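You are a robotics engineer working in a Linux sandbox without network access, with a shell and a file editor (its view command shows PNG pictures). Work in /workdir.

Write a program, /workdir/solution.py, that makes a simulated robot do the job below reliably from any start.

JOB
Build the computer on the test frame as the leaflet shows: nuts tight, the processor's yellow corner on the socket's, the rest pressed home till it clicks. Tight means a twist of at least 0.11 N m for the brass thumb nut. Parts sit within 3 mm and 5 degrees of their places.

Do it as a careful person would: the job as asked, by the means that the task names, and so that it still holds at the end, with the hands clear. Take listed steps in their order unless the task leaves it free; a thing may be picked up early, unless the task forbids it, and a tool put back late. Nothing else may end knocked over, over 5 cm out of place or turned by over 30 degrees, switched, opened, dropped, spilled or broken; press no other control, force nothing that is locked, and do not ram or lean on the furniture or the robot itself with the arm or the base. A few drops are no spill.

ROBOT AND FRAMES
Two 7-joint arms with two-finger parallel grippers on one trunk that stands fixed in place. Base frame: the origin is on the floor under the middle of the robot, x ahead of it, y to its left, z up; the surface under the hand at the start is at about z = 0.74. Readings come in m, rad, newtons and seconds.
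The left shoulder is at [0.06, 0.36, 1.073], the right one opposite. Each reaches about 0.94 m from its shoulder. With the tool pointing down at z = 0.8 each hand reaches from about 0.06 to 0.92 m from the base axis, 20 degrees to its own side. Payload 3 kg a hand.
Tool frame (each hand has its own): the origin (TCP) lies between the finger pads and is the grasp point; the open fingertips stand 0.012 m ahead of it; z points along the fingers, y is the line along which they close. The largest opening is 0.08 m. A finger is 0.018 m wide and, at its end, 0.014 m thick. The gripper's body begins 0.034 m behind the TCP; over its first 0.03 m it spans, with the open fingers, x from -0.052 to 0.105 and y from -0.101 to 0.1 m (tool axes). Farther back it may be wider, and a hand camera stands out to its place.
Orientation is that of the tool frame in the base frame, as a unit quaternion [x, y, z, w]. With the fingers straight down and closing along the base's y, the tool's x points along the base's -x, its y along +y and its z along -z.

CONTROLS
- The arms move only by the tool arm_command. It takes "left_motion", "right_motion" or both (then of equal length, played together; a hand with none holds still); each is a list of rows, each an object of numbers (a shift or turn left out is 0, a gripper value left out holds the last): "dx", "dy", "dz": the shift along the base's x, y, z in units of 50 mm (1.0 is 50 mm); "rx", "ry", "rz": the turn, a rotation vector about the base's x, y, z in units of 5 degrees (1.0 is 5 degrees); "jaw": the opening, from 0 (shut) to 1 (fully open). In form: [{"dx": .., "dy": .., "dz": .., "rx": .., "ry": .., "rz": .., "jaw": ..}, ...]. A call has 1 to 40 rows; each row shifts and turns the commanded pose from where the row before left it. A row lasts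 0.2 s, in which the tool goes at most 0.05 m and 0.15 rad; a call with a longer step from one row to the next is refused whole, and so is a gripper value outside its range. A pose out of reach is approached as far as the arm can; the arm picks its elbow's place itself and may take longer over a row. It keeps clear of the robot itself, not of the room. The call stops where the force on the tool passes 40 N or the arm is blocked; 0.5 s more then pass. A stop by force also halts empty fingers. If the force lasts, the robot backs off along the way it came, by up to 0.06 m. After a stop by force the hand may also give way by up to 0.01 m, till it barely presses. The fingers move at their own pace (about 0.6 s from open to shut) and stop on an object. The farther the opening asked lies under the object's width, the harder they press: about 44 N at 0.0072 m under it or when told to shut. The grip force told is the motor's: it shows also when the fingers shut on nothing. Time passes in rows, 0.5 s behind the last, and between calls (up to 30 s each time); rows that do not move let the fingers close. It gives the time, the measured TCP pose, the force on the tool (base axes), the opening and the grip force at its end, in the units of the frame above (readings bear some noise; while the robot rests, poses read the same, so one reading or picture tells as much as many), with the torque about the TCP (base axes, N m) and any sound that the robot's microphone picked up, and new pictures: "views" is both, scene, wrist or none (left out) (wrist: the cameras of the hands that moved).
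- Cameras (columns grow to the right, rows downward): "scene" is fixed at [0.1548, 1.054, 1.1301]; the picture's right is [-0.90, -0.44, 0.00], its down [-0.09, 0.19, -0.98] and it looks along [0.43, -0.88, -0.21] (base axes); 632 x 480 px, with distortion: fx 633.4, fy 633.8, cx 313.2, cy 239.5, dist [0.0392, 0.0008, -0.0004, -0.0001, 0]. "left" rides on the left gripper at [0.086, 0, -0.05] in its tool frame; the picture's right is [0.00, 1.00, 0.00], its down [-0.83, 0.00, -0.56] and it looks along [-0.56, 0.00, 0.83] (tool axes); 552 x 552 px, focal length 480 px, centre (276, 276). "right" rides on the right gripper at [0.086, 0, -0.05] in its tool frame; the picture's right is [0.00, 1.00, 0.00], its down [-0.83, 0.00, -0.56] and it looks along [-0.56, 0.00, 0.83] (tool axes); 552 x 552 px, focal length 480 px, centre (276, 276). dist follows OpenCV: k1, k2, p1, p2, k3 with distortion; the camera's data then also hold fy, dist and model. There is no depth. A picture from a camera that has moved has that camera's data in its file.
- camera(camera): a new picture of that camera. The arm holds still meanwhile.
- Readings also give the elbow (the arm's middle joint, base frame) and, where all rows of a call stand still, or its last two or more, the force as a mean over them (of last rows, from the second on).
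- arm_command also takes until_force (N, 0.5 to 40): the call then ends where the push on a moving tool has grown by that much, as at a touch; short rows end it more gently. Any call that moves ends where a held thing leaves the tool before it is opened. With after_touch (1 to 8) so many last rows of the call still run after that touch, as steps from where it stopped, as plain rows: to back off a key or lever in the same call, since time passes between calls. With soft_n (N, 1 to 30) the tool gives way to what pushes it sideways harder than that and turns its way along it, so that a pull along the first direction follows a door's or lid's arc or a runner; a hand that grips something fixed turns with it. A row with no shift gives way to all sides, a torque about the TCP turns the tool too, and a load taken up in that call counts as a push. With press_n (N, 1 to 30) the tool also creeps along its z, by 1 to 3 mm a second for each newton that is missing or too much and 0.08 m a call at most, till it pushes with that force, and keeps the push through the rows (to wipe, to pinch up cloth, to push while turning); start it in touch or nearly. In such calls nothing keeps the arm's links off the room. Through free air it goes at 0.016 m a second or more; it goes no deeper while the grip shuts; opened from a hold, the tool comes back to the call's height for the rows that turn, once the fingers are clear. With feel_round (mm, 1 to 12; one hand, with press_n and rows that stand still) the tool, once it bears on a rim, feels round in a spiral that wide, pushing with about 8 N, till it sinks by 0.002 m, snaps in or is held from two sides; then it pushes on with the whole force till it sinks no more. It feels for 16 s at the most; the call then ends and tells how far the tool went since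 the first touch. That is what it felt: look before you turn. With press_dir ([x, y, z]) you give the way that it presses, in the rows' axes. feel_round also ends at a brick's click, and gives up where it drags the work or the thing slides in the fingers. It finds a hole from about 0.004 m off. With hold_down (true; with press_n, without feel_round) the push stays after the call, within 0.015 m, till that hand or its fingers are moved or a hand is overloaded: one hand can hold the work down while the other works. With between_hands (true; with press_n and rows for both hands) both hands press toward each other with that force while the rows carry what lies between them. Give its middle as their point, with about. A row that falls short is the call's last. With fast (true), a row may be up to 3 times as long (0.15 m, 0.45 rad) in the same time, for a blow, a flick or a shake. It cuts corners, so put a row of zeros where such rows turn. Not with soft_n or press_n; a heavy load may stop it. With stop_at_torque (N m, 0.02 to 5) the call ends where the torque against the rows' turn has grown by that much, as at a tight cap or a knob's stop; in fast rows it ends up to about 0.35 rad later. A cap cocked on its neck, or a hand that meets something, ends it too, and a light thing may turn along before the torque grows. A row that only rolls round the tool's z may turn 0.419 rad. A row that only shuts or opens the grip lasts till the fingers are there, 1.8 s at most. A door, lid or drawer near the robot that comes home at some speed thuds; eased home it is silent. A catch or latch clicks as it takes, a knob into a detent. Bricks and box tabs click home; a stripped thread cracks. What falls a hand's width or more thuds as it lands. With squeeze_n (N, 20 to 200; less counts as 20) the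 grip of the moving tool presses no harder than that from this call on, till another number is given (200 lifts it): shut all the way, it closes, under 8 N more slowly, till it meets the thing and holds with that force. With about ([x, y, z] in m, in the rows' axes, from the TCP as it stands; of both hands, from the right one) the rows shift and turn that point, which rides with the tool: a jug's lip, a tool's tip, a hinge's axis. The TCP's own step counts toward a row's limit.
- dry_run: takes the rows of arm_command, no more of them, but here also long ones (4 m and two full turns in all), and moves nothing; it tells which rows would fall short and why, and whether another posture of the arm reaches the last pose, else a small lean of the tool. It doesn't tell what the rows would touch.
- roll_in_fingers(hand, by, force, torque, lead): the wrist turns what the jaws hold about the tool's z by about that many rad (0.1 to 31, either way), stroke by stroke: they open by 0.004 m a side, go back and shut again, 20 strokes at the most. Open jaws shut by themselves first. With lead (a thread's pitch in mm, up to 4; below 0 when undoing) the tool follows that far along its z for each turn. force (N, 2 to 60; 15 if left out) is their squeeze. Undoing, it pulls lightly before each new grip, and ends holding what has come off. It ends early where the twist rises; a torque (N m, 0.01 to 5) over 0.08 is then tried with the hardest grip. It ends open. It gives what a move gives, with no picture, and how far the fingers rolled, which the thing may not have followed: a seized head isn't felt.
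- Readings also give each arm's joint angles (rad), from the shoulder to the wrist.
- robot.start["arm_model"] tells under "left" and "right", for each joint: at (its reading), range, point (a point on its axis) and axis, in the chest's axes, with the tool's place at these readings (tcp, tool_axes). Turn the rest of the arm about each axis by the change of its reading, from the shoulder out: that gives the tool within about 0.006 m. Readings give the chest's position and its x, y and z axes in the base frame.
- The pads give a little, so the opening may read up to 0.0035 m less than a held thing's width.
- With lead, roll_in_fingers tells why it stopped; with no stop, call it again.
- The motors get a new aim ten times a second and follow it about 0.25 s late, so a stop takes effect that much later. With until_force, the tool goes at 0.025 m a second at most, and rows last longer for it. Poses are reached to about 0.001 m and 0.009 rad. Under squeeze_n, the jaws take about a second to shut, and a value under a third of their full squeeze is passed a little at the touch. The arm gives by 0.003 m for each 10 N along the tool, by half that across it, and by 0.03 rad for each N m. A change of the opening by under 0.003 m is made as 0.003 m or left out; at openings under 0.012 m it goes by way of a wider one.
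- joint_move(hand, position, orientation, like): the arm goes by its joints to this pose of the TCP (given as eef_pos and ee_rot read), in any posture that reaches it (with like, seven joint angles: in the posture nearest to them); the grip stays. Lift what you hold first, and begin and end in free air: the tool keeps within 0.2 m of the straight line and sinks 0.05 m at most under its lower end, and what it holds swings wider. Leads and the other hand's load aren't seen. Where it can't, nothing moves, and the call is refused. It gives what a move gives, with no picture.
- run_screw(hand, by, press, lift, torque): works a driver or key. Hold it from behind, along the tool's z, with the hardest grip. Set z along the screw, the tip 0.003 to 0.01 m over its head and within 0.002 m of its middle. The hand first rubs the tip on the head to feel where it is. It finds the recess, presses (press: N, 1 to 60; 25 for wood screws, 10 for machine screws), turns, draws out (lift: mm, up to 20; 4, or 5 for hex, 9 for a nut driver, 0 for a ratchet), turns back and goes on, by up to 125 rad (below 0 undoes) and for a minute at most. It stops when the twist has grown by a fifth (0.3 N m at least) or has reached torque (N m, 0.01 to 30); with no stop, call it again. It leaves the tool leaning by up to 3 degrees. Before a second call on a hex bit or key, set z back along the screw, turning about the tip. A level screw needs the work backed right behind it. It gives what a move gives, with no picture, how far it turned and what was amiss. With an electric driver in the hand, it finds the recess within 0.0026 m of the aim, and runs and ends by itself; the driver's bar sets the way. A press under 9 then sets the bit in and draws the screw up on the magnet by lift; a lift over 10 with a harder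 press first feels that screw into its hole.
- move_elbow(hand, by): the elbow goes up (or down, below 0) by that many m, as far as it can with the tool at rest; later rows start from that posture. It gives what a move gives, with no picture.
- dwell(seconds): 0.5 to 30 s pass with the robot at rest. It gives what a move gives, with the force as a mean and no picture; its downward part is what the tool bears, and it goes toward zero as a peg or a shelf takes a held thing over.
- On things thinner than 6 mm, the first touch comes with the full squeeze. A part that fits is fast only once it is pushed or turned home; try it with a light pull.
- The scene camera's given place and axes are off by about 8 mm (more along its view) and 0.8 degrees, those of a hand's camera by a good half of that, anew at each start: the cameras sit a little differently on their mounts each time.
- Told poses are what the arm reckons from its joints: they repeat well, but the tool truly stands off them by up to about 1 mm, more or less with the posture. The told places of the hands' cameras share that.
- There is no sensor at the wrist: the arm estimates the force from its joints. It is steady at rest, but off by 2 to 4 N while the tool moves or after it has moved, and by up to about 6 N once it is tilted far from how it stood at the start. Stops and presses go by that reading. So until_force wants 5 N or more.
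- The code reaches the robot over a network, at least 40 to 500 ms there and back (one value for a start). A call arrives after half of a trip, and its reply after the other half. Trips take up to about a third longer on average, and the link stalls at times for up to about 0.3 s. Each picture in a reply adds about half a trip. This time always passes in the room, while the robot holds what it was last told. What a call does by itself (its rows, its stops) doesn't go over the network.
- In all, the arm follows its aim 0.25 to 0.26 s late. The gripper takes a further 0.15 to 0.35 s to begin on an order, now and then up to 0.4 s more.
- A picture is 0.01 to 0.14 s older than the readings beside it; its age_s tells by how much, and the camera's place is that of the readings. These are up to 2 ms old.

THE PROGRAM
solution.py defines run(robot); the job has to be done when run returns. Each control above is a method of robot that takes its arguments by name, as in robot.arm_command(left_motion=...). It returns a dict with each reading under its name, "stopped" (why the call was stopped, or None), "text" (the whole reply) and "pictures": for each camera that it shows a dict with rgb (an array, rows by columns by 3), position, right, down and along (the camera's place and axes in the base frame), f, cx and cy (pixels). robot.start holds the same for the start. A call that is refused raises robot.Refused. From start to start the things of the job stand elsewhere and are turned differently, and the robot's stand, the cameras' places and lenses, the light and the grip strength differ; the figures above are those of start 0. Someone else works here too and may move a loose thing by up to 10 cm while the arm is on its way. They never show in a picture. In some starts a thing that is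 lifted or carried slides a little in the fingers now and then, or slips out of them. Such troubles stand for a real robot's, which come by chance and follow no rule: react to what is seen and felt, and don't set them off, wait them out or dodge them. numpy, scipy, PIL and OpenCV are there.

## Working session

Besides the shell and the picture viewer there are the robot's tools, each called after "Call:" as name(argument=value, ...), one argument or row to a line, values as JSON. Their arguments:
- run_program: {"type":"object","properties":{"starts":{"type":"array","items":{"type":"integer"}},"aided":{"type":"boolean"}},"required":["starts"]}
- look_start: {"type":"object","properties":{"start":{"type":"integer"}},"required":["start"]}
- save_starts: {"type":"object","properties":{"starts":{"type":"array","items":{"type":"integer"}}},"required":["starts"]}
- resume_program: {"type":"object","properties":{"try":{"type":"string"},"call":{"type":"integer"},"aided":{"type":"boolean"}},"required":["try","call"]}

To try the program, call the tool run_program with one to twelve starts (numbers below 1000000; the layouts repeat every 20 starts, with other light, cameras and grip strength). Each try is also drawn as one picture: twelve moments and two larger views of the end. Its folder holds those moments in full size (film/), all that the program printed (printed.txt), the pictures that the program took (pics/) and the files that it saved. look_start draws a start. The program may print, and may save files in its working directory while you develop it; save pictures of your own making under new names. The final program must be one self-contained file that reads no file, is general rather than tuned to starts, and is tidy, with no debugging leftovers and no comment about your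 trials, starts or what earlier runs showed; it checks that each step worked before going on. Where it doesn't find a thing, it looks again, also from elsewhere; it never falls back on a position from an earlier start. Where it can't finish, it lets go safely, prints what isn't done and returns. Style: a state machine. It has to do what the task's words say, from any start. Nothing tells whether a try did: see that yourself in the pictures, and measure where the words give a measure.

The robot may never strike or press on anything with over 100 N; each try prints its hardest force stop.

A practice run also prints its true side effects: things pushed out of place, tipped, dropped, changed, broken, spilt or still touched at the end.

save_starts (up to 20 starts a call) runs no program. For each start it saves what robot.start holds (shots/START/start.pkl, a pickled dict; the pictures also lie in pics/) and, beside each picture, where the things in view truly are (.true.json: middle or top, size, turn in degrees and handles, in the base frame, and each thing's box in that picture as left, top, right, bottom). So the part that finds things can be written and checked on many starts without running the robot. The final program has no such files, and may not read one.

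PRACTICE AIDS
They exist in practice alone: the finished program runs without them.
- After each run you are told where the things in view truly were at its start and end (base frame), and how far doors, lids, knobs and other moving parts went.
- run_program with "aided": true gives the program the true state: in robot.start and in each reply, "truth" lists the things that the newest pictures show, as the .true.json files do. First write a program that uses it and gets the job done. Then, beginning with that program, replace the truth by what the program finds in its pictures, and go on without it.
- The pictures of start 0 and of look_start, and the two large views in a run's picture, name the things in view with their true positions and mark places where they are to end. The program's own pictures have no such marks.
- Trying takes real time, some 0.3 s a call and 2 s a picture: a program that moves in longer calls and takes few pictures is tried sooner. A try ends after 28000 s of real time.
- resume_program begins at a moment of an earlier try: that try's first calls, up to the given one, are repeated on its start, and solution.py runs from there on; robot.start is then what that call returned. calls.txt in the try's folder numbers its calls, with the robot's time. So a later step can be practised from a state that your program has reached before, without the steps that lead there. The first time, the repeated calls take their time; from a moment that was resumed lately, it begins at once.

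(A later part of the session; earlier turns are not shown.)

```bash
cd /workdir && cat src/25_parts.py
```

```text
# ---------------------------------------------------------------- the things of the job

class State(Enum):
    SURVEY = auto()
    CHOOSE = auto()
    FIND = auto()
    PICK = auto()
    HAND_OVER = auto()
    SET_ASIDE = auto()
    INSERT = auto()
    SCREW = auto()
    INSPECT = auto()
    PUSH = auto()
    RECOVER = auto()
    FINISH = auto()
    END = auto()


Hold = namedtuple("Hold", "pose width cost square", defaults=[True])
PAD = np.array(list(product(np.arange(-9, 9.1, 1.5), [0], np.arange(-7.5, 12.1, 1.5)))) * MM


def way_out(tool):
    """The steepest direction in which open fingers slide off what they hold."""
    way = UP - tool[2, 1] * tool[:3, 1]
    return way / np.linalg.norm(way)


def crowding(room):
    """Near zero with room all round, more for each thing that is close, endless at a touch."""
    return (np.exp(-room / (2 * MM)) + 0.05 * np.exp(-room / (10 * MM))).sum() if room.min() > 0 else np.inf


def from_above(spots, widths, leans=(0,), cost=0.0):
    """Holds down onto the upright part: the TCP's spots, the best first, and the width for each yaw of the hand."""
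    return [Hold(pose(np.array(spot) * MM, facing(yaw + flip, lean)), width * MM, cost + 0.03 * rank + abs(lean) / 150)
            for (rank, spot), (yaw, width), flip, lean in product(enumerate(spots), widths.items(), (0, 180), leans)]


def from_side(spots, widths, leans=(0,)):
    """The same for the part lying on either of its x faces, in the axes that it then has."""
    return [hold._replace(pose=pose(rotation=turn("z", flip) @ turn("y", -90)) @ hold.pose)
            for hold in from_above(spots, widths, leans) for flip in (0, 180)]


def from_all_sides(shape, asides, leans, skews=((0, 0),)):
    """Holds down onto each of the shape's faces, wherever the pads get a fair bite of it."""
    holds = []
    for rotation in Rotation.create_group("O").as_matrix():
        lying, corners = Body(shape, pose(rotation=rotation)), box_corners(shape.solids).reshape(-1, 3) @ rotation.T
        top, size = corners.max(0), np.ptp(corners, axis=0)
        depths = {min(share * size[2], 22 * MM) for share in (0.85, 0.65, 0.45)}
        for aside, depth, lean, (yaw, roll) in product(asides, depths, leans, skews):
            axes, square = turn("x", roll) @ facing(yaw, lean), not (yaw or roll)
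            tips = top - size * [0.5 - aside, 0.5, 0] + UP * (9 * MM * abs(axes[2, 0]) - depth)
            tool = pose(tips - 12 * MM * axes[:, 2], axes)
            pad, across = apply(inverse(lying.pose) @ tool, PAD), axes[:, 1] @ rotation
            one, other = (0.1 - distances(pad + 0.1 * side, -side[None], shape.solids, 0) for side in (across, -across))
            width = one.max() + other.max() + MM
            bite = ((one > one.max() - 1.5 * MM) & (other > other.max() - 1.5 * MM) if square else one > -1).sum()
            if bite >= 6 and width < FULL_OPENING - 5 * MM:
                tool = shifted(tool, axes[:, 1] * (one.max() - other.max()) / 2)
                if gaps(hand_shape(width + 3 * MM).solids, tool, lying, way_out(tool) * 0.06).min() > MM:
                    cost = 0.3 + 8 / bite + 10 * abs(aside) * size[0] + abs(lean) / 150 + (abs(yaw) + abs(roll)) / 40
                    holds.append(Hold(inverse(lying.pose) @ tool, width, cost, square))
    return holds


def resting(shape, rotation=np.eye(3), support=FLOOR):
    """The pose over the table of a shape that lies, so turned, on a support of that height."""
    lowest = (box_corners(shape.solids) @ rotation[2]).min()
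    return pose(UP * (support * MM - lowest), rotation)


@dataclass(eq=False)
class Kind:
    """A sort of thing. Lengths are in millimetres."""
    name: str
    shape: Shape
    toppled: Shape = None           # its shape when it does not stand, if more shows then
    support: float = FLOOR          # height over the table at which it usually stands
    poses: tuple = (np.eye(3),)     # the ways in which it can lie
    turns: int = 1                  # how often it looks the same in a full turn
    holds: tuple = ()
    seats: tuple = ()               # its places on the frame or the board
    rim: float = 0.0                # height over its seat at which it meets its socket
    fixing: State = State.CHOOSE    # what makes it fast
    top: tuple = (0, 0, 0)          # where to push it home

    @property
    def rests(self):
        return [resting(self.shape, rotation, self.support) for rotation in self.poses]

    @property
    def tumbles(self):
        """All the ways in which it may come to lie, some 30 degrees apart."""
        counts = {lean: 1 if self is NUT else max(round(12 * np.sin(np.radians(lean)) / 4) * 4, 1) for lean in range(0, 31 if self is BOARD else 181, 30)}
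        return [turn("y", lean) @ turn("z", 360 * k / count) for lean, count in counts.items() for k in range(max(count // self.turns, 1))]

    @property
    def freedom(self):
        """How it can move in a fit, along its own axes."""
        return ROUND if self is NUT else FREE

    @cached_property
    def any_holds(self):
        return from_all_sides(self.toppled or self.shape, (0, 0.15, -0.15, 0.3, -0.3, 0.44, -0.44), (0, -20, 15, 30, 44))

    @cached_property
    def skew_holds(self):
        """Holds that do not meet the faces squarely: good enough to take it somewhere else."""
        return from_all_sides(self.toppled or self.shape, (0, 0.25, -0.25), (0, 25), list(product((0, 12, -12, 24, -24), (0, 20, -20)))[1:])

    @cached_property
    def giving_holds(self):
        """Holds from the side or from below that leave room for the other hand to take it from above."""
        holds = []
        for hold in self.any_holds:
            if -0.4 < hold.pose[2, 2] < 0.9:
                giver = Body(hand_shape(hold.width), hold.pose)
                cost = min(crowding(gaps(hand_shape(taker.width + 5 * MM).solids, taker.pose, giver, UP * 0.06))
                           for taker in self.holds if tilt(taker.pose) > 130)
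                holds += [hold._replace(cost=hold.cost + cost)] * int(cost < np.inf)
        return holds

    def shape_at(self, place):
        return self.toppled if self.toppled and tilt(place) > 40 else self.shape


class Thing(Body):
    def __init__(self, kind, place):
        super().__init__(kind.shape_at(place), place)
        self.kind, self.score = kind, 0.0


UPRIGHT, ON_SIDE = np.eye(3), turn("y", 90)
NUT_HOLD = 20.5 * MM
FRAME = Kind("test frame", frame_shape(), support=0, turns=4)
BOARD_TRAY = Kind("mainboard tray", board_tray_shape(), support=0, turns=4)
PARTS_TRAY = Kind("component tray", parts_tray_shape(), support=0, turns=4)
LEAFLET = Kind("leaflet", leaflet_shape(), support=0, poses=(turn("x", 61.7),))
BOARD = Kind("mainboard", board_shape(), support=12.7, rim=12, seats=[offset(z=BOARD_SEAT)],
             holds=from_above([(-73.3, 0, 29)], {90: 24}))
NUT = Kind("thumb nut", nut_shape(), toppled_nut(), turns=8, rim=10.4, fixing=State.SCREW,
           seats=[offset(a * STUD_PITCH, b * STUD_PITCH) for a, b in CORNERS],
           holds=from_above([(0, 0, NUT_HOLD / MM)], {0: 16, 45: 16, 90: 16, 135: 16}) + from_above([(0, 0, 23.5)], {0: 16, 90: 16}, cost=0.5))
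PROCESSOR = Kind("processor", processor_shape(), toppled_processor(), support=12.8, rim=2.3, seats=[offset(-20, 22, 3.15)],
                 holds=from_above([(0, 0, 12.4)], {0: 37.4}))
COOLER = Kind("chipset cooler", cooler_shape(), toppled_cooler(), turns=2, rim=2.3, fixing=State.PUSH, top=(0, 0, 15.8),
              seats=[offset(-20, -36, 2.1)], holds=from_above([(0, 0, 19)], {0: 22, 90: 27.9}, (0, 15, -15)))
SINK = Kind("heat sink", sink_shape(), toppled_sink(), turns=4, rim=5.9, fixing=State.PUSH, top=(0, 0, 29.7),
            seats=[offset(-20, 22, 8.7)], holds=from_above([(0, 0, 26)], {0: 54.6, 90: 54.6}))
FAN = Kind("fan", fan_shape(), toppled_fan(), turns=4, rim=5.7, fixing=State.PUSH, top=(0, 0, 15),
           seats=[offset(-20, 22, 38.4)], holds=from_above([(0, 0, 16), (0, 0, 21), (0, 0, 22.5)], {0: 50, 90: 50}, (0, 15, -15)))
POWER = Kind("power module", power_shape(), toppled_power(), poses=(UPRIGHT, ON_SIDE), turns=2, rim=9.5, fixing=State.PUSH,
             top=(0, 0, 33.7), seats=[offset(75, 0, 0.5)],
             holds=from_above([(0, 0, 33)], {90: 11.4})
             + from_side([(17, 0, 8.3), (22, 0, 8.3), (13, 0, 8.3), (17, 0, 11), (22, 0, 11), (13, 0, 11)], {0: 51.5})
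             + from_side([(16.85, y, z) for z in (8.3, 11) for y in (0, 12, -12)], {90: 33.7}))
MEMORY = Kind("memory module", memory_shape(), toppled_memory(), support=10.5, rim=5.8, fixing=State.PUSH, top=(0, 0, 32.7),
              seats=[offset(31, 12, 1), offset(53, 12, 1)],
              holds=from_above([(0, y, 31) for y in (0, 27, -30, 32)], {90: 5.6})
              + from_above([(0, y, 35) for y in (0, 27, -30, 32)] + [(0, -47, 31)], {90: 5.6}, cost=0.4))
CARD = Kind("graphics card", card_shape(), toppled_card(), rim=5.8, fixing=State.PUSH, top=(-1.6, 6.1, 66.7),
            seats=[offset(-2.7, -72.2, 0.6)], holds=from_above([(x, -0.2, 60) for x in (0, 15, -15, 32, -32)], {0: 17}))
TRAYS = (BOARD_TRAY, PARTS_TRAY)
FURNITURE = (FRAME, *TRAYS, LEAFLET)
SLOTTED = (MEMORY, CARD)
PARTS = (BOARD, NUT, PROCESSOR, COOLER, SINK, FAN, POWER, MEMORY, CARD)
```

```bash
cd /workdir && cat src/30_vision.py
```

```text
# ---------------------------------------------------------------- vision

MOUNT_SPREAD = spread(3, 3, 3, 0.4, 0.4, 0.4)
POSTURE_SPREAD = spread(0.3, 0.3, 0.3, 0.04, 0.04, 0.04)
RESTING = spread(30, 30, 0.5, 0.3, 0.3, 30)
STANDING = spread(30, 30, 1, 0.1, 0.1, 30)
UNTILTED = spread(30, 30, 30, 0.2, 0.2, 30)
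FREE = spread(30, 30, 30, 30, 30, 30)
ROUND = spread(30, 30, 30, 30, 30, 0.1)
CLAMPED = spread(0.4, 0.3, 3, 0.3, 3, 0.5)
SLIDING = spread(0.1, 0.1, 3, 0.1, 0.1, 0.1)
RECOGNISED = 0.3
LIKELY, FOUND, SURE = 0.2, 0.29, 0.36
OVERLAP = 12 * MM
FACING_ROBOT = -90.0
SLANTS = 8
# For each colour: its lowest hue, its highest, its highest in a glare, and its least tint.
HUES = {Colour.RED: (-17, 17, 24, 0.3), Colour.ORANGE: (9, 37, 64, 0.36), Colour.YELLOW: (38, 67, 74, 0.22), Colour.METAL: (18, 66, 66, 0.16),
        Colour.BEIGE: (24, 52, 66, 0.2), Colour.GREEN: (78, 176, 176, 0.04), Colour.PURPLE: (240, 325, 340, 0.15)}


def finger_boxes(opening):
    half = opening / 2 / MM
    boxes = []
    for side in (-1, 1):
        boxes += [box(0, side * (half + 7), 19, 15, -10, 13), box(0, side * (half + 14), 23, 27, -40, -6)]
    return np.array(boxes) * MM


def sample(image, pixels):
    flat = pixels.reshape(-1, pixels.shape[-2], 2).astype(np.float32)
    values = cv2.remap(image, flat, None, cv2.INTER_LINEAR, borderMode=cv2.BORDER_CONSTANT)
    return values.reshape(pixels.shape[:-1] + image.shape[2:])


class Mount:
    """A hand's camera: its lens, how it is told to sit on the tool, and how far that is off."""

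    def __init__(self, picture, tool):
        axes = np.array([picture["right"], picture["down"], picture["along"]]).T
        self.told = inverse(tool) @ pose(picture["position"], Rotation.from_matrix(axes).as_matrix())
        self.error = np.eye(4)
        self.focal, self.centre = picture["f"], np.array([picture["cx"], picture["cy"]]) - 0.5
        self.size = np.array(np.shape(picture["rgb"])[1::-1])


class Sight:
    """What a hand's camera can see from a tool pose."""

    def __init__(self, tool, mount, opening, load=None):
        self.tool, self.told = tool, tool @ mount.told
        self.mount, self.fingers, self.load = mount, finger_boxes(opening), load

    @property
    def eye(self):
        return self.told @ self.mount.error

    def pixels(self, local):
        return local[..., :2] / np.maximum(local[..., 2:], 0.01) * self.mount.focal + self.mount.centre

    def project(self, points):
        return self.pixels(apply(inverse(self.eye), points))

    def frames(self, points):
        pixels = self.project(points)
        return ((pixels > 4) & (pixels < self.mount.size - 5)).all(-1)

    def sees(self, points, bodies=()):
        """Which of these points are in the picture, and not behind the fingers, their load or the bodies."""
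        seen, eye = self.frames(points), self.eye[:3, 3]
        for solids, place in [(self.fingers, self.tool)] + [(b.shape.solids, b.pose) for b in (self.load, *bodies) if b]:
            back = inverse(place)
            seen[seen] = ~hidden(apply(back, points[seen]), apply(back, eye), solids)
        return seen


class View(Sight):
    """One picture of a hand's camera, with its gradients."""

    def __init__(self, picture, tool, mount, opening):
        super().__init__(tool, mount, opening)
        self.rgb = np.asarray(picture["rgb"])
        self.smooth = smooth = cv2.GaussianBlur(self.rgb.astype(np.float32), (0, 0), 0.8)
        light = cv2.GaussianBlur(smooth.mean(2), (0, 0), 4)[..., None] + 40
        self.gx = cv2.Sobel(smooth, -1, 1, 0, scale=1 / 8) / light
        self.gy = cv2.Sobel(smooth, -1, 0, 1, scale=1 / 8) / light
        self.tensor = np.dstack([(a * b).sum(2) for a, b in ((self.gx, self.gx), (self.gx, self.gy), (self.gy, self.gy))])

    @cached_property
    def colours(self):
        """For each colour, how well each pixel has it. The grey fingertips give the white balance."""
        tips = (self.fingers[::2] + self.fingers[::2].mean(1, keepdims=True)) / 2
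        grey = sample(self.smooth, self.project(apply(self.tool, dots(*tips)))).sum(0) + 300
        hue, saturation, value = cv2.split(cv2.cvtColor(np.minimum(self.smooth / 255 * grey.max() / grey, 1), cv2.COLOR_RGB2HSV))
        tint, glare, maps = saturation - 0.03 / (value + 0.01), np.clip((value - 0.94) / 0.04, 0, 1), {}
        for colour, (low, high, highest, least) in HUES.items():
            half = (high - low + glare * (highest - high)) / 2
            vivid = np.clip((tint - least * (1 - 0.55 * glare)) / 0.1 + 0.5, 0, 1)
            maps[colour] = vivid * np.clip((half - np.abs(wrap(hue - low - half))) / 6 + 0.5, 0, 1)
        maps[Colour.METAL] = np.maximum(maps[Colour.METAL], value > 0.9)
        maps[Colour.GREY] = np.clip(3 - tint / 0.08 - 1.4 * maps[Colour.GREEN], 0, 1)
        maps[Colour.BLACK] = maps[Colour.GREY] * np.clip((0.55 - value) / 0.15, 0, 1)
        return maps

    def edges(self):
        """For each pixel: its ray, the direction across its edge, and that edge's strength."""
        xx, xy, yy = cv2.split(self.tensor)
        angle = np.arctan2(2 * xy, xx - yy) / 2
        rays = (np.dstack(np.meshgrid(*map(np.arange, self.mount.size))) - self.mount.centre) / self.mount.focal
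        return rays, np.dstack([np.cos(angle), np.sin(angle)]), np.sqrt(np.hypot(2 * xy, xx - yy))

    @cached_property
    def slants(self):
        """For each compass direction, how well each pixel shows an edge that runs so on a level surface."""
        rays, across, strength = self.edges()
        normals = np.dstack([across, -(across * rays).sum(2)]) @ self.eye[:2, :3].T
        compass = np.arctan2(normals[..., 1], normals[..., 0]).astype(np.float32)
        strength = strength ** 2 / (self.tensor[..., 0] + self.tensor[..., 2] + 0.04 ** 2)
        return [strength * np.maximum(np.cos(2 * (compass - np.pi * k / SLANTS)), 0) ** 2 for k in range(SLANTS)]

    def likeness(self, body):
        """The body's shape, with the edges that this picture shows on it in place of its own."""
        rays, across, strength = self.edges()
        ridges = cv2.Canny(*cv2.split((across * strength[..., None] * 10000).astype(np.int16)), 400, 700, L2gradient=True) > 0
        eye = inverse(body.pose) @ self.eye
        rays = np.c_[rays[ridges], np.ones(ridges.sum())] @ eye[:3, :3].T
        depths = distances(eye[:3, 3], rays, body.shape.solids, 0.7 * MM)
        points = eye[:3, 3] + rays * np.minimum(depths, 1)[:, None]
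        kept = np.flatnonzero((depths < 1) & self.sees(apply(body.pose, points)))
        kept = kept[::len(kept) // 400 + 1]
        shape = copy(body.shape)
        shape.points, shape.tangents = points[kept], across[ridges][kept] @ [-eye[:3, 1], eye[:3, 0]]
        return shape


def find_edges(view, eye, body, seen, reach):
    """For the body's seen edge points: how far off the picture's nearest strong edge lies."""
    world = apply(body.pose, body.shape.points[seen])
    local = apply(inverse(eye), world)
    at = view.pixels(local)
    along = view.pixels(local + body.shape.tangents[seen] @ body.pose[:3, :3].T @ eye[:3, :3] * 1e-4) - at
    along /= np.linalg.norm(along, axis=1, keepdims=True) + 1e-12
    normal = np.c_[-along[:, 1], along[:, 0]]
    steps = np.arange(-reach - 0.5, reach + 0.6, 0.5)
    across = 0
    for slide in (-1.5, 0, 1.5):
        spots = (at + slide * along)[:, None] + steps[:, None] * normal[:, None]
        across = across + sample(view.gx, spots) * normal[:, None, :1] + sample(view.gy, spots) * normal[:, None, 1:]
    strength = np.linalg.norm(across, axis=2) / 3
    middle, before, after = strength[:, 1:-1], strength[:, :-2], strength[:, 2:]
    peaks = middle * (middle >= before) * (middle > after) * np.exp(-0.5 * (steps[1:-1] / reach) ** 2)
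    best, rows = peaks.argmax(1), np.arange(len(at))
    m, b, a = middle[rows, best], before[rows, best], after[rows, best]
    shift = steps[1:-1][best] + 0.25 * np.clip((a - b) / np.maximum(2 * m - a - b, 1e-9), -1, 1)
    weight = (peaks[rows, best] > 0) * m ** 2 / (m ** 2 + 0.04 ** 2)
    pull = np.c_[normal, -(normal * local[:, :2]).sum(1) / local[:, 2]] * view.mount.focal / local[:, 2:]
    return world, local, pull, shift, weight


def adjust(bodies, views, spreads, others=(), axes=np.eye(3), reaches=(4, 3, 2, 1.5, 1.5), calibrate=False):
    """Moves the bodies, and with calibrate the camera's mount, till the edges lie on the pictures'.

    The last view's told pose counts as true; the farther another is from it, the more it may be off.
    """
    mount, starts = views[0].mount, [body.pose for body in bodies]
    slack = np.zeros((len(views), 6))
    first_view = 6 + 6 * len(bodies)
    size = first_view + 6 * len(views)
    both = np.kron(np.eye(2), axes)
    prior = np.zeros((size, size))
    prior[:6, :6] = np.diag((MOUNT_SPREAD * (1 if calibrate else 1e-4)) ** -2)
    for i, sigma in enumerate(spreads):
        prior[6 + 6 * i:12 + 6 * i, 6 + 6 * i:12 + 6 * i] = both @ np.diag(sigma ** -2) @ both.T
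    ways = [np.linalg.norm(difference(view.tool, views[-1].tool) * [1, 1, 1, 0.1, 0.1, 0.1]) for view in views]
    prior[first_view:, first_view:] = np.diag(np.outer(np.clip(np.array(ways) / 0.1, 1e-3, 1.3), POSTURE_SPREAD).ravel() ** -2)
    everything = list(bodies) + list(others)
    seen = [[view.sees(b.points, everything) for b in bodies] for view in views]
    for reach in reaches:
        state = np.r_[difference(mount.error, np.eye(4)) * calibrate,
                      np.ravel([difference(b.pose, s) for b, s in zip(bodies, starts)]), slack.ravel()]
        matrix, vector = prior.copy(), -prior @ state
        agreed, counted = np.zeros((2, len(bodies), len(views)))
        for v, view in enumerate(views):
            eye = view.eye @ nudged(np.eye(4), slack[v])
            for i, body in enumerate(bodies):
                if seen[v][i].sum() < 4:
                    continue
                world, local, pull, shift, weight = find_edges(view, eye, body, seen[v][i], reach)
                weight = weight / (1 + (shift / (0.45 * reach)) ** 2) ** 2
                outer = pull @ eye[:3, :3].T
                by_eye = -np.c_[pull, np.cross(local, pull)]
                jacobian = np.c_[by_eye, outer, np.cross(world - body.pose[:3, 3], outer), by_eye]
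                columns = np.r_[0:6, 6 + 6 * i:12 + 6 * i, first_view + 6 * v:first_view + 6 * v + 6]
                matrix[np.ix_(columns, columns)] += jacobian.T @ (jacobian * weight[:, None])
                vector[columns] += jacobian.T @ (weight * shift)
                agreed[i, v], counted[i, v] = weight.sum(), len(weight)
        step = np.linalg.solve(matrix, vector)
        if calibrate:
            mount.error = nudged(mount.error, step[:6])
        for i, body in enumerate(bodies):
            body.pose = nudged(body.pose, step[6 + 6 * i:12 + 6 * i])
            body.support = agreed[i].sum() / max(counted[i].sum(), 10)
            body.evidence = agreed[i].sum()
            body.weakest = (agreed[i] / np.maximum(counted[i], 10)).min()
        slack += step[first_view:].reshape(-1, 6)
    return slack


def sliding(direction, millimetres):
    return [np.r_[direction / np.linalg.norm(direction) * millimetres * MM, 0, 0, 0]]


def turning(axis, degrees, lever=np.zeros(3)):
    return [np.r_[np.cross(axis, lever), axis] * np.radians(degrees)]


def level(millimetres, degrees):
    """The ways in which a thing can move on a level surface."""
    return sliding(np.eye(3)[0], millimetres) + sliding(np.eye(3)[1], millimetres) + turning(UP, degrees)


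def edge_scores(body, view, twists, others=(), limit=260):
    """How well the body's edges meet the picture's after each of the twists."""
    seen = np.flatnonzero(view.sees(body.points, [body, *others]))
    if len(seen) < 8:
        return np.zeros(len(twists))
    seen = seen[np.linspace(0, len(seen) - 1, min(limit, len(seen))).astype(int)]
    back = inverse(view.eye)
    arms = body.shape.points[seen] @ body.pose[:3, :3].T
    local = apply(back, arms + body.pose[:3, 3])
    along = view.pixels(local + body.shape.tangents[seen] @ (back @ body.pose)[:3, :3].T * 1e-4) - view.pixels(local)
    along = (along / (np.linalg.norm(along, axis=1, keepdims=True) + 1e-12)).astype(np.float32)
    scores = []
    for part in np.array_split(twists, len(twists) // 2000 + 1):
        moved = arms @ (back[:3, :3] @ spin(part[:, 3:])).transpose(0, 2, 1)
        spots = view.pixels(moved + apply(back, part[:, :3] + body.pose[:3, 3])[:, None])
        xx, xy, yy = np.moveaxis(sample(view.tensor, spots), -1, 0)
        across = xx * along[:, 1] ** 2 - 2 * xy * along[:, 0] * along[:, 1] + yy * along[:, 0] ** 2
        scores.append((across ** 2 / ((xx + yy + 0.04 ** 2) * (xx + yy) + 1e-12)).mean(1))
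    return np.concatenate(scores)


def search(body, views, ranges, sigma, others=(), axes=np.eye(3), tries=3):
    """Finds the body within the ranges (twists, either way) of where it is believed to be, and fits it there."""
    counts = []
    for twist in ranges:
        moved = apply(nudged(body.pose, twist), body.shape.points)
        shifts = [np.linalg.norm(view.project(moved) - view.project(body.points), axis=1) for view in views]
        counts.append(int(np.clip(np.median(shifts, axis=1).max() / 1.7 + 0.7, 0, 60)))
    ticks = np.stack(np.meshgrid(*[np.arange(-n, n + 1) for n in counts]), -1).reshape(-1, len(ranges))
    twists = ticks / np.maximum(counts, 1) @ np.array(ranges)
    scores = sum(edge_scores(body, view, twists, others) for view in views)
    picks = []
    for _ in range(tries):
        picks.append(scores.argmax())
        scores[np.linalg.norm(ticks - ticks[picks[-1]], axis=1) < 2.5] = 0
    fits = [Body(body.shape, nudged(body.pose, twist)) for twist in [np.zeros(6), *twists[picks]]]
    for fit in fits:
        adjust([fit], views, [sigma], others, axes, reaches=(3, 2, 1.5, 1.5))
    best = max(fits, key=lambda fit: fit.evidence)
    body.pose, body.support, body.weakest, body.evidence = best.pose, best.support, best.weakest, best.evidence
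    return body.support


def outshines(body, rival, view):
    """Whether a body meets the picture clearly better than its rival, on the edges where the two differ."""
    seen = view.sees(body.points, [body]) & view.sees(rival.points, [rival])
    if seen.sum() < 4:
        return False
    (there, _, pull, *ours), (here, _, _, *theirs) = (find_edges(view, view.eye, b, seen, 1.5) for b in (body, rival))
    differ = np.abs(((there - here) @ view.eye[:3, :3] * pull).sum(1)) > 1.5
    gain, loss = (weight / (1 + (shift / 0.7) ** 2) ** 2 for shift, weight in (ours, theirs))
    return (gain - loss)[differ].sum() > 0.2 * differ.sum() + 2


def slid(body, view):
    """The held body where it is now, if it has clearly slid or swung in the fingers; else where it was."""
    axes, best = view.tool[:3, :3], Body(body.shape, body.pose)
    drop, drift = sliding(axes[:, 2], 12), sliding(axes[:, 0], 8)
    swing = turning(axes[:, 1], 15, body.pose[:3, 3] - view.tool[:3, 3])
    for ranges, sigma in ((drop, SLIDING), (drop + swing, CLAMPED), (drop + drift, CLAMPED)):
        fit = Body(body.shape, body.pose)
        best.support = max(best.support, search(fit, [view], ranges, sigma, axes=axes))
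        if outshines(fit, best, view):
            best = fit
    return best


def calibrate(body, views):
    """Works out how the camera sits on the hand from several pictures of a resting body."""
    mount, marks, seen = views[0].mount, body.shape.points[::7], []
    for view in views:
        fit, ray = Body(body.shape, body.pose), body.middle - view.eye[:3, 3]
        if np.linalg.norm(ray) > 0.19:
            search(fit, [view], level(14, 1.5) + sliding(ray, 14), FREE)
            adjust([fit], [view], [FREE])
        if fit.support > 0.42:
            visible = marks[view.sees(apply(fit.pose, marks))]
            seen.append((view, visible, view.project(apply(fit.pose, visible))))

    def misfit(values):
        error, place = nudged(np.eye(4), values[:6]), nudged(body.pose, values[6:])
        return np.concatenate([values[:6] / MOUNT_SPREAD] + [
            (view.pixels(apply(inverse(view.told @ error) @ place, points)) - pixels).ravel() / 3
            for view, points, pixels in seen])

    if len(seen) < 4:
        return False
    values = least_squares(misfit, np.zeros(12), x_scale=0.001, loss="soft_l1").x
    mount.error, body.pose = nudged(np.eye(4), values[:6]), nudged(body.pose, values[6:])
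    adjust([body], views, [FREE], calibrate=True)
    return body.support > 0.45
```

```bash
cd /workdir && cat src/35_detect.py
```

```text
def follow(thing, view, others):
    """Fits a thing near where it is believed to be, keeping its height and tilt, and scores how well it shows there."""
    fit, ray = Body(thing.shape, thing.pose), thing.middle - view.eye[:3, 3]
    search(fit, [view], level(9, 3) + sliding(ray, 7), spread(30, 30, 10, 0.4, 0.4, 30), others)
    score = fit.support * paintwork(fit, view, others)
    if fit.support < RECOGNISED or score < LIKELY:
        thing.score = 0.0
    else:
        thing.score, ray = max(thing.score, score * view.frames(fit.points).mean()), fit.middle - view.eye[:3, 3]
        shift = fit.middle - thing.middle + ray * (thing.middle[2] - fit.middle[2]) / ray[2]
        thing.pose = nudged(thing.pose, np.r_[shift, 0, 0, difference(fit.pose, thing.pose)[5]])
    return thing.score


def paintwork(body, view, others):
    """How well the worst of the body's colours shows where it should."""
    shares = []
    for colour, points in body.shape.paint.items():
        points = apply(body.pose, points)
        points = points[view.sees(points, [body, *others])]
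        if len(points) > 2:
            shares.append(sample(view.colours[colour], view.project(points)).mean())
    return min(1.0, 1.25 * min(shares, default=0.0))


def scan(shape, rest, span, view, reach=1.0):
    """Scores each level place and yaw of a resting shape on a grid under the camera, and yields scores and poses, best first."""
    eye, size = view.eye[:3, 3], Body(shape, rest).radius
    rays = np.c_[(np.array(CORNERS + [(0, 0)]) * view.mount.size / 2) / view.mount.focal, np.ones(5)] @ view.eye[:3, :3].T
    ground = eye + rays * np.clip((rest[2, 3] - eye[2]) / np.minimum(rays[:, 2:], -0.1), 0, 0.9)
    ground = np.clip(ground, ground[-1] - reach, ground[-1] + reach)
    pixel = np.linalg.norm(ground[-1] - eye) / view.mount.focal
    cell = max(1.5 * pixel, size / 28)
    margin = int(np.linalg.norm(shape.points, axis=1).max() / cell) + 2
    corner = ground[:, :2].min(0) - margin * cell
    columns, rows = (np.ptp(ground[:, :2], axis=0) / cell).astype(int)

    @lru_cache(None)
    def spread_out(channel):
        image = view.colours[channel - SLANTS] if channel >= SLANTS else view.slants[channel]
        width = int(cell / pixel / 2 + 0.7) * 2 + 1
        return cv2.dilate((image * 255).astype(np.uint8), np.ones((width, width), np.uint8))

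    @lru_cache(None)
    def layer(channel, level):
        lens = np.array([[view.mount.focal, 0, view.mount.centre[0]], [0, view.mount.focal, view.mount.centre[1]], [0, 0, 1]])
        plane = np.c_[np.eye(3)[:, :2] * cell, np.r_[corner, level * cell] - eye]
        return cv2.warpPerspective(spread_out(channel), lens @ view.eye[:3, :3].T @ plane, (columns + 2 * margin, rows + 2 * margin),
                                   flags=cv2.INTER_NEAREST | cv2.WARP_INVERSE_MAP, borderValue=70).astype(np.uint16)

    def average(channels, points):
        total = np.zeros((rows, columns), np.uint16)
        for channel, (x, y, z) in zip(channels, np.rint(points / cell).astype(int) + [margin, margin, 0]):
            total += layer(channel, z)[y:y + rows, x:x + columns]
        return total.astype(np.float32) / (255 * max(len(points), 1))

    few = np.random.default_rng(0).permutation(len(shape.points))[:120]
    painted = np.concatenate(list(shape.paint.values()))
    paints = np.concatenate([[SLANTS + colour] * len(points) for colour, points in shape.paint.items()])
    yaws = FACING_ROBOT + span * np.linspace(-0.5, 0.5, int(np.radians(span) * size / cell) + 1, endpoint=False)
    places = [pose(rotation=turn("z", yaw)) @ rest for yaw in yaws]
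    scores = np.zeros((len(places), rows, columns), np.float32)
    for k, place in enumerate(places):
        lookout = apply(inverse(place), eye - ground[-1] * [1, 1, 0])
        edges = few[~hidden(shape.points[few], lookout, shape.solids)][:60]
        normals = np.cross(shape.points[edges] - lookout, shape.tangents[edges]) @ place[:3, :3].T
        slants = np.rint(heading(normals.T) / 180 * SLANTS).astype(int) % SLANTS
        shown = ~hidden(painted, lookout, shape.solids)
        scores[k] = 0.7 * average(slants, apply(place, shape.points[edges])) + 0.3 * average(paints[shown], apply(place, painted[shown]))
    while scores.max() > 0.5:
        k, row, column = np.unravel_index(scores.argmax(), scores.shape)
        yield scores[k, row, column], shifted(places[k], [*corner + (margin + np.array([column, row])) * cell, 0])
        scores[np.arange(k - 4, k + 5) % len(places), max(row - 5, 0):row + 6, max(column - 5, 0):column + 6] = 0


def clash(thing, other):
    """Whether two things cannot both be where they seem to be."""
    if (thing.kind in TRAYS) != (other.kind in TRAYS) and (thing.kind in PARTS or other.kind in PARTS):
        return False
    return gaps(thing.shape.solids, thing.pose, other).min() < -2.5 * MM


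def detect(kind, view, table, others):
    """All that looks like a thing of that kind in the picture."""
    found = []
    for rest in kind.rests:
        span = 60 if kind is LEAFLET else 360 / kind.turns if rest[2, 2] > 0.9 else 360
        for promise, place in islice(scan(kind.shape_at(rest), raised(rest, table), span, view), 4 + 2 * len(kind.seats)):
            thing = Thing(kind, place)
            if follow(thing, view, others) and view.sees(thing.points).mean() > 0.7:
                thing.score *= min(promise / 0.8, 1) if kind in TRAYS else 1
                found.append(thing)
    return found


def track_down(kind, views, table, heights, reach, others, hunches, places=1):
    """The best fits, in any pose and at so many places, of a part whose foot is at one of these heights, in pictures from several sides."""
    def rate(thing):
        painted = np.median([paintwork(thing, view, others) for view in views])
        shown = np.mean([view.sees(thing.points, others).mean() for view in views])
        clear = thing.foot > table - 3 * MM and all(gaps(thing.shape.solids, thing.pose, other).min() > -min(0.6 * thing.radius, OVERLAP) for other in others)
        new = all(gaps(np.zeros((1, 2, 3)), pose(thing.middle), other).min() > 2 * MM for other in others if other.shape is kind.shape)
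        thing.score = thing.support * painted * min(shown / 0.7, 1) * clear * new

    def merit(thing):
        """Of two fits that are better than chance, the one that explains more edges."""
        return thing.score + max(thing.score - 0.25, 0) * thing.evidence / max(thing.support, 0.25)

    def same(thing, other):
        x, _, z = np.diag(thing.pose[:3, :3].T @ other.pose[:3, :3])
        return np.linalg.norm(thing.middle - other.middle) < 3 * MM and z > 0.99 and (kind.turns > 1 or x > 0.9)

    def best(things, count):
        kept = []
        for thing in sorted(things, key=merit, reverse=True):
            rivals = [other for other in kept if np.linalg.norm(thing.middle - other.middle) < 0.03]
            if len(kept) < count and len(rivals) < count / places and not any(same(thing, other) for other in rivals):
                kept.append(thing)
        return kept

    things = []
    for rotation, height in product(kind.tumbles, heights):
        shape = kind.shape_at(pose(rotation=rotation))
        span = 360 / kind.turns if abs(rotation[2, 2]) > 0.99 else 360
        for _, place in islice(scan(shape, raised(resting(shape, rotation, 0), height), span, views[0], reach), 4 + 2 * len(kind.seats)):
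            thing = Thing(kind, place)
            twists = np.linspace(-1, 1, 41)[:, None] * sliding(thing.middle - views[0].eye[:3, 3], 30)
            scores = sum(edge_scores(thing, view, twists, limit=100) for view in views) / len(views)
            thing.pose, thing.support = nudged(place, twists[scores.argmax()]), scores.max()
            rate(thing)
            things.append(thing)
    for count, degrees in ((36, 0), (12, 15), (6, 8)):
        things = [Thing(kind, thing.pose) for thing in best(things, count) + list(hunches) * (not degrees)]
        for thing in things:
            if kind is NUT and 10 < tilt(thing.pose) < 170:
                thing.pose = unrolled(thing.pose)
            swings = [twist for axis in np.eye(3)[:2] for twist in turning(axis, degrees, thing.pose[:3, 3] - thing.middle)]
            search(thing, views, swings + sliding(thing.middle - views[0].eye[:3, 3], 6), kind.freedom, others, thing.pose[:3, :3], tries=1)
            adjust([thing], views, [kind.freedom], others, thing.pose[:3, :3], reaches=(5, 4, 3, 2, 1.5, 1.5))
            rate(thing)
    return best(things, 6)


def likeliest(things, wanted, certain=()):
    """The certain things, and the best-scored others that can be there with them, no more of each kind than wanted."""
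    kept = list(certain)
    for thing in sorted(things, key=lambda thing: -thing.score):
        if thing not in kept and sum(other.kind is thing.kind for other in kept) < wanted(thing.kind) and not any(clash(thing, other) for other in kept):
            kept.append(thing)
    return kept
```

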